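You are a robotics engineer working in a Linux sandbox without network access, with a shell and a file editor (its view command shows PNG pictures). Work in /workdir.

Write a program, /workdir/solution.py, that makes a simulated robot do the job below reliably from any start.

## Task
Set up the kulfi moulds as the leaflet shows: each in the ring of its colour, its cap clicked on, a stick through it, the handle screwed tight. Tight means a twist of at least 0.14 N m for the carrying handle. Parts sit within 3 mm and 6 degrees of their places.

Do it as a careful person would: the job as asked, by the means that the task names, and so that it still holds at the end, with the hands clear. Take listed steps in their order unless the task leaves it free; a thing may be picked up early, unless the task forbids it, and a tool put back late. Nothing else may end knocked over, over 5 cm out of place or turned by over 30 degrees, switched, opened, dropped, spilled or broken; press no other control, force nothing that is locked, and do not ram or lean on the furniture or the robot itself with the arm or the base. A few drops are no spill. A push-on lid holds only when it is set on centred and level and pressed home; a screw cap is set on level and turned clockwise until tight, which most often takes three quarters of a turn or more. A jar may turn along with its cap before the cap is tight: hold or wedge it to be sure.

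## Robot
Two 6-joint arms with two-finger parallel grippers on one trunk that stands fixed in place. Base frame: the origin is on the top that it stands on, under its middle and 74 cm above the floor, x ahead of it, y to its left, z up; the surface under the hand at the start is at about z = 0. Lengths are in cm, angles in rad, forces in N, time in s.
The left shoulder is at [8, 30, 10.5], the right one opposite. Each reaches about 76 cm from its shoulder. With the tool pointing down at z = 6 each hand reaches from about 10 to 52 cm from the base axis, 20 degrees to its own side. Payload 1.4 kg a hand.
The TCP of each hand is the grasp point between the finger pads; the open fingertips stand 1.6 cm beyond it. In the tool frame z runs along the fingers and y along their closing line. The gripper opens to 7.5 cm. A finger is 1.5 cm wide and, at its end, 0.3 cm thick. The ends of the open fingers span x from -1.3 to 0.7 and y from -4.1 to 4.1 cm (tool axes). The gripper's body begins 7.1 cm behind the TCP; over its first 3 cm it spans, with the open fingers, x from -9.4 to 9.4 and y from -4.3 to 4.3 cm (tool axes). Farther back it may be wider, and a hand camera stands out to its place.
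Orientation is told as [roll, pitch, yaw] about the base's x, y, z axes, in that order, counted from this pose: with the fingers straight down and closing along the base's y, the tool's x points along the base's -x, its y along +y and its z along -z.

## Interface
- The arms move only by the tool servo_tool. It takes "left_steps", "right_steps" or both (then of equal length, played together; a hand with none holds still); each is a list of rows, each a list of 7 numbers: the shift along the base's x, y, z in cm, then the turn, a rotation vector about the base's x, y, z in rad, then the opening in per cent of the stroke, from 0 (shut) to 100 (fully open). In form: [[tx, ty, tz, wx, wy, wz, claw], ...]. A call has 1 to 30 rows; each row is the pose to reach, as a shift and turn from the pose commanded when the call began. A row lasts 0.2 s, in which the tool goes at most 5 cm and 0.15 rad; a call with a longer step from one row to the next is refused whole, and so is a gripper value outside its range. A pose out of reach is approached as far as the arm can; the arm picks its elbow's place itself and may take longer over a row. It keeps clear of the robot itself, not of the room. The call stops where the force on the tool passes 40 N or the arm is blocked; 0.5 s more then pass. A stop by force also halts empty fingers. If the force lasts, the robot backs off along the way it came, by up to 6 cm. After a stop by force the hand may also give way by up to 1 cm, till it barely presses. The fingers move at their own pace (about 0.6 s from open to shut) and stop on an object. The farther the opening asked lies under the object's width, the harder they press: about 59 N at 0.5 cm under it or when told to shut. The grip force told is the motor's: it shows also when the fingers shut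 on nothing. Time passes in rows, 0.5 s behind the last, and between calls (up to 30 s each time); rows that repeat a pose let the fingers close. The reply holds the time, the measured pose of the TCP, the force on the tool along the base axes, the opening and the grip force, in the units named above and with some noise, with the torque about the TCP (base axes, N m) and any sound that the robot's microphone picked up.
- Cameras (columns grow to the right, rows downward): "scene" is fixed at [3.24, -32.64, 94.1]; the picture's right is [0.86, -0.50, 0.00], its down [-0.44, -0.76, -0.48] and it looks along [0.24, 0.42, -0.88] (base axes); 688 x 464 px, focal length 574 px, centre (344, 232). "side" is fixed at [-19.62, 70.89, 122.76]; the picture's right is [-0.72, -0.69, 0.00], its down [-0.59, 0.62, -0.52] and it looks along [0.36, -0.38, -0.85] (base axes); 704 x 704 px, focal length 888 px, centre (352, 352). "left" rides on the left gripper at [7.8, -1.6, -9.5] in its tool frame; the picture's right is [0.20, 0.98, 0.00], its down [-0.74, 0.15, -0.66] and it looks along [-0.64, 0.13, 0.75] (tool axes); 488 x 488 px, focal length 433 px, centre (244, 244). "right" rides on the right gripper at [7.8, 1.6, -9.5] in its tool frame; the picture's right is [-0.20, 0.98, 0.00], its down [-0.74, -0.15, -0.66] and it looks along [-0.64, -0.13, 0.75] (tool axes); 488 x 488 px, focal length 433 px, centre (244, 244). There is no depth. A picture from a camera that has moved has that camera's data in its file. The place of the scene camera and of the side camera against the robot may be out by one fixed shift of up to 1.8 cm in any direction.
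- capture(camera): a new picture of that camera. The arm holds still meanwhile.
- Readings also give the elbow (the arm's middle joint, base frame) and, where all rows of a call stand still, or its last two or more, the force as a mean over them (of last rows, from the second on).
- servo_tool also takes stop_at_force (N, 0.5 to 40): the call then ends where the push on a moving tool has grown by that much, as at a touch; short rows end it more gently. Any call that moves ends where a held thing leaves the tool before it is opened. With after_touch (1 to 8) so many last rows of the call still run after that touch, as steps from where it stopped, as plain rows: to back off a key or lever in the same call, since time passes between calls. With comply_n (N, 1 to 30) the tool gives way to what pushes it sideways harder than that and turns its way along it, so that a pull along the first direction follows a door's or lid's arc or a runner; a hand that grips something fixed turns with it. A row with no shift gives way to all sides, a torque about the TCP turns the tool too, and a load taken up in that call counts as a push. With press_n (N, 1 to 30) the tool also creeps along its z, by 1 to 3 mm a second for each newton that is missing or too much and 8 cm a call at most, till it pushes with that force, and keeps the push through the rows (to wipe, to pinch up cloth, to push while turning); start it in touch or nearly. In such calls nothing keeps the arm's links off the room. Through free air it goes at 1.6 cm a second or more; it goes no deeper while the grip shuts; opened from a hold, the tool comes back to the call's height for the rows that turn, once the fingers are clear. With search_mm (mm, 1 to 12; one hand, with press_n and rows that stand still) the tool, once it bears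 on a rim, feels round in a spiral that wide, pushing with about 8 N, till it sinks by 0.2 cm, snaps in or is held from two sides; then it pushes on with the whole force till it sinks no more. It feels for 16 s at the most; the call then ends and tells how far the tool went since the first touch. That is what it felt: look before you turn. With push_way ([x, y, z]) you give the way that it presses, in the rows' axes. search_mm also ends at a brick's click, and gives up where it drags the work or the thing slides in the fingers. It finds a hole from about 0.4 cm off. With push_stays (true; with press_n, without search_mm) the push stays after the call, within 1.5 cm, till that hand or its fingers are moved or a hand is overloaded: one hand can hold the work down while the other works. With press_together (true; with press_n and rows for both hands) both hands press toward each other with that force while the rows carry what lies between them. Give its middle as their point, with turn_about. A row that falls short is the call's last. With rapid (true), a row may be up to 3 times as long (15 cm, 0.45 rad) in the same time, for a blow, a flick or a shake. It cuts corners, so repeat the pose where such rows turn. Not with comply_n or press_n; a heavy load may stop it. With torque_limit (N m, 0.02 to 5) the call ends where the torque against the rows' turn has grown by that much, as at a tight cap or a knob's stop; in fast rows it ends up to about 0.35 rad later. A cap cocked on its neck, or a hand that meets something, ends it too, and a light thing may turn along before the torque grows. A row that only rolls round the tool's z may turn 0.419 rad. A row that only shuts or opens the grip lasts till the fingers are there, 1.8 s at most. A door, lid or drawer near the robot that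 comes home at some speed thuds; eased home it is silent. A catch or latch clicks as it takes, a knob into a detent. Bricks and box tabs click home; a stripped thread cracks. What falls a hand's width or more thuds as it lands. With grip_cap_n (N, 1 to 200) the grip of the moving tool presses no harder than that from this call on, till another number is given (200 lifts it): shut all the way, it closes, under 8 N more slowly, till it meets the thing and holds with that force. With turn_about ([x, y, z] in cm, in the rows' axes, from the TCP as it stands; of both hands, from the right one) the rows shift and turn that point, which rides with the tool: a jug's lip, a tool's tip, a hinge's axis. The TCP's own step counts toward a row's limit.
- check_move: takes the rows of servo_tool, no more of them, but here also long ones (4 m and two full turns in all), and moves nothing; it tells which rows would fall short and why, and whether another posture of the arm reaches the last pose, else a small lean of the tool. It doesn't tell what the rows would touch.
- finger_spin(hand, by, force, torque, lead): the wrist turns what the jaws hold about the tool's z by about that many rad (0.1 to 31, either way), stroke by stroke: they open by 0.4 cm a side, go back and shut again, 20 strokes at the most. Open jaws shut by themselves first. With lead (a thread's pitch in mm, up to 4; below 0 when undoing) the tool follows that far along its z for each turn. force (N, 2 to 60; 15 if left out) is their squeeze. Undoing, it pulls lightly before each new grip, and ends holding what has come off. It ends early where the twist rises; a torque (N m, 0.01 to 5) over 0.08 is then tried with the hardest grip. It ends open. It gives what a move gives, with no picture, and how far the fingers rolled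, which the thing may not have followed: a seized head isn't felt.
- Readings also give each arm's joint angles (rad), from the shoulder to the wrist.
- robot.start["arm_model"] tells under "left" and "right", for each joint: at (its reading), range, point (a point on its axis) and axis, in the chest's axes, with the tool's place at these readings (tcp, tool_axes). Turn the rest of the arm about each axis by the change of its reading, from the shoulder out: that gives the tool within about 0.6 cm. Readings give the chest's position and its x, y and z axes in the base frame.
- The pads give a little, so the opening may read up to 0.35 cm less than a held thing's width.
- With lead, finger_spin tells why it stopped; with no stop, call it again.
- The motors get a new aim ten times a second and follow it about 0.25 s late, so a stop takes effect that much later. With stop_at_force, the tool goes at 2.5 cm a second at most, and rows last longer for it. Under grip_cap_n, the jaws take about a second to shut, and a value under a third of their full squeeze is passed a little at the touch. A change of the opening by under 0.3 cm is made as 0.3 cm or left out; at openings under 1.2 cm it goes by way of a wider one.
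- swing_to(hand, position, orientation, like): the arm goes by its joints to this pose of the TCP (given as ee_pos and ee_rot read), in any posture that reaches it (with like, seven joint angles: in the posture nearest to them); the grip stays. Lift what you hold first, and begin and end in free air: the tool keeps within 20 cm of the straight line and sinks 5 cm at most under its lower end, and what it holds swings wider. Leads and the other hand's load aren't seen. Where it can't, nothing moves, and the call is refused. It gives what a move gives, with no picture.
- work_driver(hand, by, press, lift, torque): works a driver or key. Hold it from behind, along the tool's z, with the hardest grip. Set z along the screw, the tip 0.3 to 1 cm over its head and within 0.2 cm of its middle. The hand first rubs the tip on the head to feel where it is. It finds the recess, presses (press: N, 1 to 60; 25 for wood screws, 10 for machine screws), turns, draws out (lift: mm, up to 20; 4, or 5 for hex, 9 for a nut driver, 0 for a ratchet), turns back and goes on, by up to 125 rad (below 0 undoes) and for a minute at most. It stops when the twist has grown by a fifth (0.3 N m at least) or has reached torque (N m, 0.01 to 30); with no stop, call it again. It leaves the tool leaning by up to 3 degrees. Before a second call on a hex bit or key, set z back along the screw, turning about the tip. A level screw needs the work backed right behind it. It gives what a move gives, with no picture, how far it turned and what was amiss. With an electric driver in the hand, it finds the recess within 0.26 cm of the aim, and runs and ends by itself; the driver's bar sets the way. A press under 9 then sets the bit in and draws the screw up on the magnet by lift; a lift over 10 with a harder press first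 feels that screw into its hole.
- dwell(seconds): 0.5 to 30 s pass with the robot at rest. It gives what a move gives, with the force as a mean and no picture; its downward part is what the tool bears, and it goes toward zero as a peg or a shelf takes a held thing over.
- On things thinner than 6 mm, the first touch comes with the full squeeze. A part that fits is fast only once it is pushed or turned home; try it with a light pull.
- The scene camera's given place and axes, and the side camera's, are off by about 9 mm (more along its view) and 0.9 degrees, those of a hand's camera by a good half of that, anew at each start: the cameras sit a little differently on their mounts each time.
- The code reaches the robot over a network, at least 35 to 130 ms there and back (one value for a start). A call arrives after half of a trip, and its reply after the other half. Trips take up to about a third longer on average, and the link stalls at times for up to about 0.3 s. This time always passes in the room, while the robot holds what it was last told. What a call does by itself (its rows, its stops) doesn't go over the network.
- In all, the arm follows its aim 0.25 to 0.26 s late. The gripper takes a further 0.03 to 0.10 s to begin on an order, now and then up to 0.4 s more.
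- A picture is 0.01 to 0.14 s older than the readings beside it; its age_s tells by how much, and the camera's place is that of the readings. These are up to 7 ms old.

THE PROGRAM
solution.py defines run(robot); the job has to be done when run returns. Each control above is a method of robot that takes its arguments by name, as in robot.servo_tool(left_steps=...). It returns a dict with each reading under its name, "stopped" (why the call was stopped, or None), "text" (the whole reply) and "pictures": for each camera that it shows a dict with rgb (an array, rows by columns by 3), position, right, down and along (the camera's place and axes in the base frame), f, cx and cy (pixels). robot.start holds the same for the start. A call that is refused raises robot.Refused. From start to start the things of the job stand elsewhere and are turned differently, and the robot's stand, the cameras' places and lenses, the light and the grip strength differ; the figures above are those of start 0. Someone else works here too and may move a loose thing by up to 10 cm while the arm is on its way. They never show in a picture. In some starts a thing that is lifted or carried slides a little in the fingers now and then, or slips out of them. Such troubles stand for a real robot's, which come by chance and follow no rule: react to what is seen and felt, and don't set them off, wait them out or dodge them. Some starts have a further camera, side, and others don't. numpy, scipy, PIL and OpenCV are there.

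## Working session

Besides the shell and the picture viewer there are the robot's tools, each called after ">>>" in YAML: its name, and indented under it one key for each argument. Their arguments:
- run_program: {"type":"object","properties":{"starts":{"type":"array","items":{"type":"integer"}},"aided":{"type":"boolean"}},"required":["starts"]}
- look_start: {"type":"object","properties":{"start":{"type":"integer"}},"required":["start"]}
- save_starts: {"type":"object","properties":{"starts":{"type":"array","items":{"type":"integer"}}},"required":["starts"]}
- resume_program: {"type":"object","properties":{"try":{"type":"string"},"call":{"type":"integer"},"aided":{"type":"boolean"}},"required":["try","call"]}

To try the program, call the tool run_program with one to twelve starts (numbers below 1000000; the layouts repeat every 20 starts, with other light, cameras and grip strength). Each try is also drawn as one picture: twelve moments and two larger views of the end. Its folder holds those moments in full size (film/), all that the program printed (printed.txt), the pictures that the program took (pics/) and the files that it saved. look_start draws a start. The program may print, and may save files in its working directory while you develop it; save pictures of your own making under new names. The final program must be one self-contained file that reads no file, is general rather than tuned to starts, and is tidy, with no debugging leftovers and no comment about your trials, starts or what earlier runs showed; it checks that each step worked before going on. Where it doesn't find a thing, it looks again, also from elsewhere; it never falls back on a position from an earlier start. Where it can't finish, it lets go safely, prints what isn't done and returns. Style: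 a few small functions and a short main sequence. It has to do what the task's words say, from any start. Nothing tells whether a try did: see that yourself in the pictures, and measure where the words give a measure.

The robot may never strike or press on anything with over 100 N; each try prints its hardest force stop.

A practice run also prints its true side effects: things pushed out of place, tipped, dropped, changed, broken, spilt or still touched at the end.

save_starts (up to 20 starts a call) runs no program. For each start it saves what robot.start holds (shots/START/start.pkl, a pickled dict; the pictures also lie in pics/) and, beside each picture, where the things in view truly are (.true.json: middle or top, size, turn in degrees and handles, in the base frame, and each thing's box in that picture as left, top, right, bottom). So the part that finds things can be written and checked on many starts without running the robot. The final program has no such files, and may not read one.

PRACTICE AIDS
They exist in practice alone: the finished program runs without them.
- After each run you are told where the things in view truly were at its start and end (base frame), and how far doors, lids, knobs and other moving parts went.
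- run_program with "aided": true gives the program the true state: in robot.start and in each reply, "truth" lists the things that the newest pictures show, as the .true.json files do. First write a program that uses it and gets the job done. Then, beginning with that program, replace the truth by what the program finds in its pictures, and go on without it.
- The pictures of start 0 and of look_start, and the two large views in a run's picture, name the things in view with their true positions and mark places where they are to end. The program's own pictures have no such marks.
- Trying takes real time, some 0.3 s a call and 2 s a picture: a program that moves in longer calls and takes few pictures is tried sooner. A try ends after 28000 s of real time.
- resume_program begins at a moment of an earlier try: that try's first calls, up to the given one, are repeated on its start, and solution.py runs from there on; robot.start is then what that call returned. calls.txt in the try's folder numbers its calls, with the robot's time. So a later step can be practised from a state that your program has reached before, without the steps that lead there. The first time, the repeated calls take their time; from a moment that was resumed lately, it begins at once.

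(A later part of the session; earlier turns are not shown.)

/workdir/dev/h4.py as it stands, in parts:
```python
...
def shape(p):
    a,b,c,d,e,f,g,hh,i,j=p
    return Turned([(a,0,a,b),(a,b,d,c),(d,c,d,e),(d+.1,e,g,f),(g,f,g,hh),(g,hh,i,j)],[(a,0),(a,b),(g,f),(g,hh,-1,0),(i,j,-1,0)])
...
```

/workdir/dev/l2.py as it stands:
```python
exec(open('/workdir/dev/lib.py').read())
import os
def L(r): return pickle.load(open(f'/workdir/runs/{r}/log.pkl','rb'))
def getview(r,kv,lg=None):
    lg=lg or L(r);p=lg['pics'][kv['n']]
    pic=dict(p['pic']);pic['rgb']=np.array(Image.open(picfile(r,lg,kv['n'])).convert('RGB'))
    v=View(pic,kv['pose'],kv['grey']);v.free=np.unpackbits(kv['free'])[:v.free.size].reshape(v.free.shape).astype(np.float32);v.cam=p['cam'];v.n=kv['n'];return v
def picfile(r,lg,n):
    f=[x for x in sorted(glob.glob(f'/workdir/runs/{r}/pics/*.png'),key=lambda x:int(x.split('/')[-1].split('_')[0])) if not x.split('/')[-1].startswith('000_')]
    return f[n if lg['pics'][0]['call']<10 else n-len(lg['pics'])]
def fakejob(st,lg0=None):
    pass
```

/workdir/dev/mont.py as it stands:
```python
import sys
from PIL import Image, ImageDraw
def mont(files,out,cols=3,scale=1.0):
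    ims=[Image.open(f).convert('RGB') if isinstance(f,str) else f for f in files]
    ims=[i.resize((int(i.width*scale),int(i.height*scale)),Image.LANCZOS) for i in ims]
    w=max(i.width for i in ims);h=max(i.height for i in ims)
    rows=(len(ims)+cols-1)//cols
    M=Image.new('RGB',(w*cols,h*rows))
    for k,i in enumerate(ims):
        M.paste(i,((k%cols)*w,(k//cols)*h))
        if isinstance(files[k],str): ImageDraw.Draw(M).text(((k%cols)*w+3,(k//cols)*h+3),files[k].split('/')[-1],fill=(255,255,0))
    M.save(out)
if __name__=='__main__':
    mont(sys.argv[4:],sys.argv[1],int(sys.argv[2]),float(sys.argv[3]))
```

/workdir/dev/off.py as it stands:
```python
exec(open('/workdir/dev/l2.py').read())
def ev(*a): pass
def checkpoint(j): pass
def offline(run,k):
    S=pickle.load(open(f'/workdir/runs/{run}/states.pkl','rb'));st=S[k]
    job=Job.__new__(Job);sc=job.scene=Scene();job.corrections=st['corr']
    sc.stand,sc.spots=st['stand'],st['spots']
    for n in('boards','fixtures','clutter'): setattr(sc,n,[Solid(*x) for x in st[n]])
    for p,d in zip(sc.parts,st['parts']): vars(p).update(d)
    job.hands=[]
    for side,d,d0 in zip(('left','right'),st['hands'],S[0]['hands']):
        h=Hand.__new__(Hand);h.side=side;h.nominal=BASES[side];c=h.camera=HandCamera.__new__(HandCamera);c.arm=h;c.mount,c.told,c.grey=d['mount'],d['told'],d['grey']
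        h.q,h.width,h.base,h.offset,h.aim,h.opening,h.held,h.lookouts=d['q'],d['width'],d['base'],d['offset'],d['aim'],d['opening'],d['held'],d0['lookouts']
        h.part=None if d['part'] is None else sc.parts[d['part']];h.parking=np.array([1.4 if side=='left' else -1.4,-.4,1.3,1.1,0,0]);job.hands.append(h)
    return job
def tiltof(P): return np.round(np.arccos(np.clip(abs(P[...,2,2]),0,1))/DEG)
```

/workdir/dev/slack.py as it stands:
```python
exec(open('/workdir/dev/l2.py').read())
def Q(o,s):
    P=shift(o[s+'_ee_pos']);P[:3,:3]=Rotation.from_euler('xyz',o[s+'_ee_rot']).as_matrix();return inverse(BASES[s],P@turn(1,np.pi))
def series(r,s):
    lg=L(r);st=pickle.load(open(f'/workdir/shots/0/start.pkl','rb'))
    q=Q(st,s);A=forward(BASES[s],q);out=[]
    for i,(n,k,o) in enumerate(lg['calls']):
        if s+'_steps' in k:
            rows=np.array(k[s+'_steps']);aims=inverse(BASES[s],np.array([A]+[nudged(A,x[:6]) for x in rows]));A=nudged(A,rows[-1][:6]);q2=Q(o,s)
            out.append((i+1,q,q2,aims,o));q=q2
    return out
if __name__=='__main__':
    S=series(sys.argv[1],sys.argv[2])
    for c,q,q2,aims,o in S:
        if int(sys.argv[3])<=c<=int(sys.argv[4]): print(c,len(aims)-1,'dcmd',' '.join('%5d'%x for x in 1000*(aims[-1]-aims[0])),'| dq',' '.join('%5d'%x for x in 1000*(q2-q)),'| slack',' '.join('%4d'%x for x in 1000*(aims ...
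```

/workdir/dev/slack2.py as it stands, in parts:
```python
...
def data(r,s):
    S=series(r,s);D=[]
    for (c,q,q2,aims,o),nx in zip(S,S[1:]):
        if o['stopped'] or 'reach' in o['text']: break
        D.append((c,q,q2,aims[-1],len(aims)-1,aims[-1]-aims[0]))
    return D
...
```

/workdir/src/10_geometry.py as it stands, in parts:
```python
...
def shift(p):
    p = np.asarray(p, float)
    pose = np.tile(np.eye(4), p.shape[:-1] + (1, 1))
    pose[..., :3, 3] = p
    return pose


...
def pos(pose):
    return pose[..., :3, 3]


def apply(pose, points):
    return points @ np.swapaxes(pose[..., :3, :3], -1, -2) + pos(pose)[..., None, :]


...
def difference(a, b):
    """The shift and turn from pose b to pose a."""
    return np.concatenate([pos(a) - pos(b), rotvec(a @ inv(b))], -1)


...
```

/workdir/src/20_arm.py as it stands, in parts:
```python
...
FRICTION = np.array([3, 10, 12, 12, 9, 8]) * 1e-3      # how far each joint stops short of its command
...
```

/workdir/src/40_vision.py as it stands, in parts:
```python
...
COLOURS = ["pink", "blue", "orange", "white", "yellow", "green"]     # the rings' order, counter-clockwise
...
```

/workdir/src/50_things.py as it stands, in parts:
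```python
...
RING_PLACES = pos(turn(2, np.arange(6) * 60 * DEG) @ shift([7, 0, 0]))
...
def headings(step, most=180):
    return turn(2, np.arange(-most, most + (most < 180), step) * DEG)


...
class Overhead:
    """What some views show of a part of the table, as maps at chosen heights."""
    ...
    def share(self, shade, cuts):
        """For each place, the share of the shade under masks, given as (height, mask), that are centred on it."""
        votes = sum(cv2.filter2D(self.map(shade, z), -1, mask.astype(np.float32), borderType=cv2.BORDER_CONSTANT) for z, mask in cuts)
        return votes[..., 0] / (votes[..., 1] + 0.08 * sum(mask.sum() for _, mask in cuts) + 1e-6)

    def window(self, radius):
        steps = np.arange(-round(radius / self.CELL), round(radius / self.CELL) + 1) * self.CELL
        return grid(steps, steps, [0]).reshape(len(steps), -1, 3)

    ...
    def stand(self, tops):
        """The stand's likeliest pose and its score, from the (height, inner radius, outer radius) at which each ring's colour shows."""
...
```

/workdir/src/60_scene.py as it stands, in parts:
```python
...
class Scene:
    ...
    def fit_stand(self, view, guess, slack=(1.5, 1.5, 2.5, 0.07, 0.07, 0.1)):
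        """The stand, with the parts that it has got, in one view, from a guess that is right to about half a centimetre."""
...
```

```bash
cd /workdir && cat > dev/slack3.py <<'E'
exec(open('/workdir/dev/slack2.py').read().split("for s in")[0])
DD=[data('027_start0',s) for s in('left','right')]+[data('016_start0',s) for s in('left',)]
def test(F0,a,rho,lim,thr=.004,longw=1):
    E=[[] for _ in range(6)]
    for D in DD:
        lead=np.array([F0,-F0])*1.
        for c,q,q2,aim,n,dc in D:
            dq=q2-q;sl=aim-q2
            for j in range(6):
                if abs(dq[j])>thr and abs(dc[j])>1e-3 and np.sign(dc[j])==np.sign(dq[j]):
                    k=int(dq[j]<0);e=sl[j]-lead[k,j]
                    if n<9 and abs(sl[j])<.05 and abs(dq[j])>.008: E[j].append(e)
                    e=np.clip(e,-lim,lim)*(1 if n<9 else longw);lead[k,j]+=a*e;lead[1-k,j]+=a*rho*e
    return np.round([1000*np.sqrt(np.mean(np.square(e))) for e in E],1),np.round([1000*np.mean(np.abs(e)) for e in E],1)
print('fixed',*test(FRICTION,0,0,.01));F1=np.array([5,13,13,12,12,8])*1e-3
print('fixed2',*test(F1,0,0,.01))
for a in(.2,.4,.7,1):
    for rho in(-.5,0,.5,1): print(a,rho,*test(F1,a,rho,.015))
print(*test(F1,.4,0,.015,longw=0))
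E
python3 dev/slack3.py
```

```text
fixed [ 5.5 10.5  8.8  7.4  7.6  6. ] [4.5 8.2 6.5 5.4 5.7 4.7]
fixed2 [4.9 9.6 8.7 7.4 6.5 6. ] [3.9 7.5 6.4 5.4 4.4 4.7]
0.2 -0.5 [4.5 9.4 8.8 7.5 6.  5.8] [3.5 7.  6.2 5.1 3.8 4.4]
0.2 0 [4.4 9.5 8.5 7.3 6.2 5.6] [3.5 7.1 6.1 5.1 3.8 4.2]
0.2 0.5 [4.3 9.5 8.3 7.2 6.3 5.5] [3.4 7.2 6.  5.  3.9 4.2]
0.2 1 [4.3 9.5 8.1 7.2 6.6 5.2] [3.3 7.1 5.9 5.1 4.5 4. ]
0.4 -0.5 [4.6 9.3 9.5 7.8 6.1 5.9] [3.6 6.9 6.6 5.5 3.8 4.5]
0.4 0 [4.5 9.6 9.2 7.6 6.2 5.8] [3.4 7.1 6.4 5.4 3.8 4.4]
0.4 0.5 [4.5 9.8 8.9 7.4 6.4 5.6] [3.4 7.2 6.3 5.3 4.  4.2]
0.4 1 [4.4 9.8 8.5 7.4 6.8 5.4] [3.3 7.2 5.9 5.4 4.7 4.1]
0.7 -0.5 [ 5.   9.5 10.8  8.4  6.3  6.4] [3.9 6.9 7.3 6.  4.1 4.8]
0.7 0 [ 4.9  9.9 10.4  8.1  6.4  6.2] [3.7 7.1 7.1 5.9 4.  4.7]
0.7 0.5 [ 4.8 10.3  9.9  7.9  6.8  6. ] [3.7 7.4 6.9 5.9 4.2 4.6]
0.7 1 [ 4.6 10.4  9.4  8.1  7.3  5.9] [3.6 7.4 6.5 6.1 5.  4.6]
1 -0.5 [ 5.6 10.2 12.2  9.2  6.9  7. ] [4.5 7.4 8.3 6.7 4.8 5.4]
1 0 [ 5.4 10.6 11.9  8.8  6.8  6.8] [4.2 7.5 7.9 6.5 4.6 5.3]
1 0.5 [ 5.4 11.  11.2  8.8  7.3  6.7] [4.2 7.9 7.8 6.7 4.8 5.3]
1 1 [ 5.2 11.3 10.9  9.1  8.1  6.9] [4.1 8.1 7.5 7.  5.6 5.4]
[4.9 9.8 9.1 7.6 6.5 6. ] [3.7 7.5 6.5 5.4 4.3 4.5]
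```

```bash
cd /workdir && cat dev/lib.py | head -20; cat > dev/t_stand.py <<'E'
exec(open('/workdir/dev/off.py').read())
r='027_start0';lg=L(r);job=offline(r,11);sc=job.scene;true=offline(r,8).scene.stand
print(pos(sc.stand),pos(true),[str(p) for p in sc.parts if p.done])
ims=[]
for m in lg['marks']:
    if m['shade']=='stand' if 'shade' in m else False:
        n=m['view']['n'] if m['view'] else -1
        if 100<n<260:
            v=getview(r,m['view'],lg);g,s=Overhead([v],(0,-50),(60,50)).stand(sc.tops)
            f=sc.fit_stand(v,true);f2=sc.fit_stand(v,g)
            print(n,v.cam,'score %.2f'%s,'guess',(difference(g,true)*[1,1,1,57,57,57])[[0,1,5]].round(1),'got %.2f'%f2.support,f2.seen,'from true %.2f'%f.support,f.seen,(f.x[:6]*[1,1,1,57,57,57]).round(1))
E
python3 dev/t_stand.py 2>&1 | sed 's/\[ */[/g; s/  */ /g' | head -50
```

```text
import glob,pickle,sys,time,json
sys.path.insert(0,'/workdir/dev')
for f in sorted(glob.glob('/workdir/src/[1-8]*.py')): exec(compile(open(f).read(),f,'exec'),globals())
from PIL import Image
from mont import mont
np.set_printoptions(precision=2,suppress=True,linewidth=170)
STARTS=(0,1,3,5,7,9,12,14)
def log(r): return pickle.load(open(f'/workdir/runs/{r}/log.pkl','rb'))
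def calls(r): return pickle.load(open(f'/workdir/runs/{r}/calls.pkl','rb'))
def start(s): return pickle.load(open(f'/workdir/shots/{s}/start.pkl','rb'))
def readpose(rd,side):
    p=shift(rd[side+'_ee_pos']);p[:3,:3]=Rotation.from_euler('xyz',rd[side+'_ee_rot']).as_matrix();return p@turn(1,np.pi)
def draw(v,items,k=2,crop=None,mask=False,size=None):
    im=v.rgb.copy()
    if mask: im[v.free<.5]=im[v.free<.5]//2+np.array([0,0,60],np.uint8)
    im=cv2.resize(im,None,fx=k,fy=k,interpolation=cv2.INTER_CUBIC);U=[]
    for it in items:
        shape,pose=it[:2];col=it[2] if len(it)>2 else (255,0,0)
        u=(v.pixels(apply(pose,shape.outline(pos(inv(pose)@v.pose))[0]))+.5)*k-.5;U.append(u)
        for p in u:
[33.16 20.97 0. ] [33.16 20.97 0. ] ['pink mould', 'blue mould', 'orange mould', 'white mould', 'yellow mould', 'green mould', 'pink cap', 'orange cap', 'yellow cap']
101 scene score 2.51 guess [-1.2 -2.5 0.2] got 0.40 969 from true 0.62 976 [0. 0. -0.1 0.4 0.6 0.5]
102 side score 1.62 guess [-0.7 1.5 3.1] got 0.70 369 from true 0.35 442 [3.1 -3.5 -2.5 -12.7 -8. 3.9]
104 scene score 2.51 guess [-1.2 -2.5 0.2] got 0.41 976 from true 0.62 975 [0. 0.1 -0.1 0.4 0.6 0.5]
107 left score 2.99 guess [-1.2 0. 0.2] got 0.30 646 from true 0.50 668 [0.1 0.1 0. -0.2 -0.1 0.7]
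110 left score 2.10 guess [0.3 0.5 0.2] got 0.75 372 from true 0.75 372 [0.1 0.1 -0.1 -0.3 -0.8 1.2]
112 scene score 2.52 guess [-1.2 -2.5 0.2] got 0.41 979 from true 0.62 976 [0. 0. -0.1 0.4 0.6 0.5]
116 left score 2.52 guess [-0.7 0. 0.2] got 0.50 713 from true 0.50 713 [-0.1 -0.1 -0.1 -0.3 0.1 0.8]
118 left score 1.73 guess [-0.2 0.5 6.1] got 0.38 212 from true 0.65 205 [0.4 -0. -0.3 0.3 -1.1 1.1]
119 right score 3.01 guess [-0.7 -1. 3.1] got 0.44 972 from true 0.58 971 [-0.2 0.1 -0.1 0.4 0.6 0.6]
120 right score 2.90 guess [-0.7 -1. 6.1] got 0.61 833 from true 0.61 832 [-0.1 -0. -0.4 -0. 0.4 0.6]
122 right score 3.78 guess [-1.2 -1. 0.2] got 0.28 909 from true 0.52 850 [0.1 0.2 -0.2 0.6 -0.1 0.7]
125 right score 2.22 guess [-1.2 -0.5 0.2] got 0.47 400 from true 0.47 400 [0.1 0.1 0.2 0.2 -4.6 -1.5]
127 scene score 2.51 guess [-1.2 -2.5 0.2] got 0.41 980 from true 0.62 976 [0. 0. -0.1 0.3 0.6 0.5]
130 left score 2.97 guess [-1.2 0. 0.2] got 0.26 636 from true 0.48 668 [0.1 -0. 0.1 -0.4 -0.2 0.7]
134 left score 1.76 guess [-0.2 0.5 6.1] got 0.35 225 from true 0.63 215 [0.5 -0. -0.3 0.3 -1.1 1.2]
135 right score 2.80 guess [-0.7 -0.5 0.2] got 0.63 799 from true 0.63 799 [-0.1 0.1 -0.3 0.1 0.5 0.6]
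136 right score 3.78 guess [-1.2 -1. 0.2] got 0.28 924 from true 0.51 858 [-0. 0.2 -0.2 0.5 0.3 0.6]
139 right score 3.22 guess [-1.2 -1. 0.2] got 0.39 916 from true 0.56 954 [0.1 0.2 -0.3 0.5 0.2 0.6]
140 right score 2.19 guess [-1.2 -0.5 0.2] got 0.36 346 from true 0.48 370 [0.1 0. 0.3 0.5 -5.2 -1.3]
141 right score 1.31 guess [16.3 -44.5 170.3] got 0.16 595 from true 0.00 0 [0. 0. 0. 0. 0. 0.]
146 scene score 2.52 guess [-1.2 -2.5 0.2] got 0.41 975 from true 0.62 976 [0. 0. -0.1 0.3 0.6 0.5]
150 left score 2.62 guess [-0.7 0. 0.2] got 0.52 703 from true 0.52 703 [-0. -0. -0. -0.3 -0.1 0.8]
152 left score 1.75 guess [-0.2 0.5 6.1] got 0.38 224 from true 0.65 210 [0.4 0. -0.3 0.4 -1. 1.2]
153 right score 3.79 guess [-1.2 -1. 0.2] got 0.28 929 from true 0.51 872 [0. 0.2 -0.2 0.6 0.1 0.7]
155 right score 2.89 guess [-0.7 -1. 3.1] got 0.57 952 from true 0.58 952 [-0.1 0. -0.4 0.1 0.6 0.8]
156 right score 2.87 guess [-0.7 -1. 6.1] got 0.61 813 from true 0.61 813 [-0. 0. -0.3 0. 0.3 0.6]
158 right score 3.09 guess [-0.2 -0.5 6.1] got 0.59 976 from true 0.59 976 [0. 0.3 -0.1 0.7 0.2 0.8]
160 scene score 2.51 guess [-1.2 -2.5 0.2] got 0.42 979 from true 0.62 976 [0. 0.1 -0.1 0.4 0.5 0.5]
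163 left score 3.50 guess [-0.7 0. 6.1] got 0.37 672 from true 0.53 661 [0.1 0.1 0. -0.1 -0.1 0.7]
166 left score 1.64 guess [-0.2 0.5 6.1] got 0.45 159 from true 0.65 147 [0.6 -0. -0.4 0.6 -1.3 1.2]
167 right score 3.04 guess [-0.7 -1. 3.1] got 0.44 970 from true 0.58 972 [-0.2 0.2 -0.1 0.4 0.5 0.7]
169 right score 3.79 guess [-1.2 -1. 0.2] got 0.31 880 from true 0.52 847 [0.1 0.1 -0.2 0.5 -0.1 0.6]
170 right score 3.00 guess [-0.7 -1. 0.2] got 0.59 862 from true 0.59 862 [0.2 -0.2 -0.3 -0. 0.3 0.3]
173 right score 2.22 guess [-1.2 -0.5 0.2] got 0.36 370 from true 0.47 409 [0.2 0.2 -0.2 0.7 -1.4 0.1]
175 scene score 2.51 guess [-1.2 -2.5 0.2] got 0.41 980 from true 0.62 976 [0. 0. -0.1 0.3 0.6 0.5]
179 left score 2.60 guess [-0.7 0. 0.2] got 0.52 709 from true 0.52 709 [0. -0.1 -0. -0.4 -0. 0.7]
181 left score 1.72 guess [-0.2 0.5 6.1] got 0.37 193 from true 0.63 178 [0.5 -0. -0.2 -0. -1.2 0.8]
183 right score 3.72 guess [-0.7 -1. 3.1] got 0.38 935 from true 0.55 933 [0.1 0.2 -0.3 0.5 0.1 0.6]
184 right score 2.88 guess [-0.7 -1. 3.1] got 0.58 933 from true 0.58 933 [0.2 -0. -0.3 0.3 0.5 0.4]
187 right score 2.98 guess [-0.7 -0.5 3.1] got 0.56 965 from true 0.56 965 [0.1 0. -0.2 0. 0.1 0.4]
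188 right score 2.21 guess [-1.2 -0.5 0.2] got 0.47 396 from true 0.47 395 [0.1 0.1 0.2 0.4 -4.9 -1.4]
193 scene score 2.51 guess [-1.2 -2.5 0.2] got 0.41 981 from true 0.62 976 [0. 0. -0.1 0.4 0.6 0.5]
197 left score 2.51 guess [-0.7 0. 0.2] got 0.52 714 from true 0.52 713 [-0. -0.1 -0. -0.5 -0.2 0.7]
198 left score 1.64 guess [-0.7 0.5 6.1] got 0.46 162 from true 0.65 142 [0.6 0. -0.5 0.6 -1.5 1.2]
200 right score 2.74 guess [-0.7 -0.5 0.2] got 0.63 794 from true 0.63 794 [-0.1 0.1 -0.3 0.2 0.5 0.6]
201 right score 3.72 guess [-0.7 -1. 3.1] got 0.37 933 from true 0.55 933 [0. 0.2 -0.2 0.6 0.2 0.6]
203 right score 2.86 guess [-0.7 -1. 3.1] got 0.58 941 from true 0.58 942 [0. 0.1 -0.4 0.2 0.4 0.7]
205 right score 2.99 guess [-0.7 -0.5 6.1] got 0.56 965 from true 0.56 965 [0. 0.2 -0.2 0.2 0.3 0.5]
207 scene score 2.51 guess [-1.2 -2.5 0.2] got 0.41 977 from true 0.62 976 [0. 0. -0.1 0.3 0.6 0.5]
```

```bash
cd /workdir && cat > dev/t_stand2.py <<'E'
exec(open('/workdir/dev/off.py').read())
def stand(self,tops,a):
    radii, turns, scores = np.linalg.norm(self.window(5), axis=-1), headings(3), 0
    for shade, place, cuts in zip(COLOURS, RING_PLACES, tops):
        if shade != "white":
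            match = self.share(shade, [(z, (radii >= inner) & (radii < outer)) for z,inner,outer in cuts]) - a*self.share(shade, [(z, abs(radii - outer - 1.3) < 0.6) for z,inner,outer in cuts])
            steps = np.round(apply(turns, place[None])[:, 0, :2] / self.CELL).astype(int) + 14
            scores += np.array([np.pad(match.clip(0), 14)[i:, j:][:match.shape[0], :match.shape[1]] for i, j in steps])
    k, i, j = np.unravel_index(scores.argmax(), scores.shape)
    return shift(self.places[i, j]) @ turns[k], scores.max()
r='027_start0';lg=L(r);job=offline(r,11);sc=job.scene;true=sc.stand
V={}
for m in lg['marks']:
    if m.get('shade')=='stand' and m['view'] and m['view']['n'] in(101,102,107,110,116,118,119,120,122,125,135,139,155,163,166,173): V[m['view']['n']]=getview(r,m['view'],lg)
for name,a,M,C in[('a',1,[(5,0,2.8),(9.5,0,2.2)],[(5,0,2.8),(10,0,2.5)]),('b',.5,[(5,0,2.8),(9.5,0,2.2)],[(5,0,2.8),(10,0,2.5)]),('c',1,[(5,0,2.8),(7,0,2),(9.5,0,2.2)],[(5,0,2.8),(7,0,2),(10,0,2.5)])]:
    tops=[C if c.done else M for c in sc.caps];out=[]
    for n,v in V.items():
        g,s=stand(Overhead([v],(0,-50),(60,50)),tops,a);f=sc.fit_stand(v,g);d=(difference(g,true)*[1,1,1,57,57,57])[[0,1,5]].round(1)
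        out.append(f"{n}:{s:.1f} {d} {f.support:.2f} {np.linalg.norm(pos(f.pose-true)[:2]):.1f}")
    print(name,'; '.join(out))
E
python3 dev/t_stand2.py 2>&1 | sed 's/\[ */[/g; s/  */ /g'
```

```text
a 101:2.3 [-0.2 0. 0.2] 0.62 0.0; 102:1.4 [-0.7 2. 0.2] 0.70 2.0; 107:2.4 [-0.2 0. 0.2] 0.50 0.1; 110:1.9 [0.3 0.5 0.2] 0.75 0.2; 116:2.2 [-0.7 0. 0.2] 0.50 0.1; 118:1.3 [-0.2 0.5 6.1] 0.38 0.3; 119:2.7 [-0.2 0. 0.2] 0.58 0.3; 120:2.5 [-0.7 -0.5 0.2] 0.61 0.1; 122:3.1 [-0.2 0. 0.2] 0.52 0.2; 125:1.8 [-0.7 0.5 -5.8] 0.47 0.1; 135:2.5 [-0.7 -0.5 0.2] 0.63 0.1; 139:2.8 [-0.2 0. 0.2] 0.56 0.2; 155:2.5 [-0.7 -0.5 0.2] 0.58 0.1; 163:2.9 [-0.2 0. 0.2] 0.54 0.1; 166:1.3 [-0.2 0.5 0.2] 0.55 1.3; 173:1.7 [-0.7 0. 0.2] 0.47 0.2
b 101:2.7 [-0.2 0. 0.2] 0.62 0.0; 102:1.6 [-0.7 2. 0.2] 0.70 2.0; 107:2.6 [-0.2 0. 0.2] 0.50 0.1; 110:2.1 [0.3 0.5 0.2] 0.75 0.2; 116:2.4 [-0.7 0. 0.2] 0.50 0.1; 118:1.5 [0.3 -0.5 3.1] 0.65 0.4; 119:3.2 [-0.2 0. 0.2] 0.58 0.3; 120:2.9 [-0.7 -0.5 0.2] 0.61 0.1; 122:3.6 [-0.2 0. 0.2] 0.52 0.2; 125:2.1 [-0.7 0. 0.2] 0.47 0.1; 135:2.8 [-0.7 -0.5 0.2] 0.63 0.1; 139:3.3 [-0.2 0. 0.2] 0.56 0.2; 155:3.0 [-0.2 -0.5 0.2] 0.58 0.1; 163:3.2 [-0.2 0. 0.2] 0.54 0.1; 166:1.4 [0.3 0. 6.1] 0.59 1.4; 173:2.1 [-0.7 0. 0.2] 0.47 0.2
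c 101:2.1 [-0.2 -0.5 0.2] 0.62 0.0; 102:1.3 [-0.7 2. 0.2] 0.70 2.0; 107:2.3 [-0.2 0. 0.2] 0.50 0.1; 110:1.6 [-0.2 0.5 3.1] 0.75 0.2; 116:2.1 [-0.7 0. 0.2] 0.50 0.1; 118:1.4 [-0.2 0.5 0.2] 0.48 0.2; 119:2.5 [-0.2 0. 0.2] 0.58 0.3; 120:2.4 [-0.7 -0.5 0.2] 0.61 0.1; 122:3.0 [-0.2 0. 0.2] 0.52 0.2; 125:1.7 [-0.7 0.5 -5.8] 0.47 0.1; 135:2.3 [-0.7 -0.5 0.2] 0.63 0.1; 139:2.6 [-0.7 -0.5 0.2] 0.53 0.4; 155:2.4 [-0.7 -0.5 0.2] 0.58 0.1; 163:2.8 [-0.2 0. 0.2] 0.54 0.1; 166:1.4 [-0.2 0.5 0.2] 0.55 1.3; 173:1.7 [-0.7 0.5 -5.8] 0.46 0.2
```

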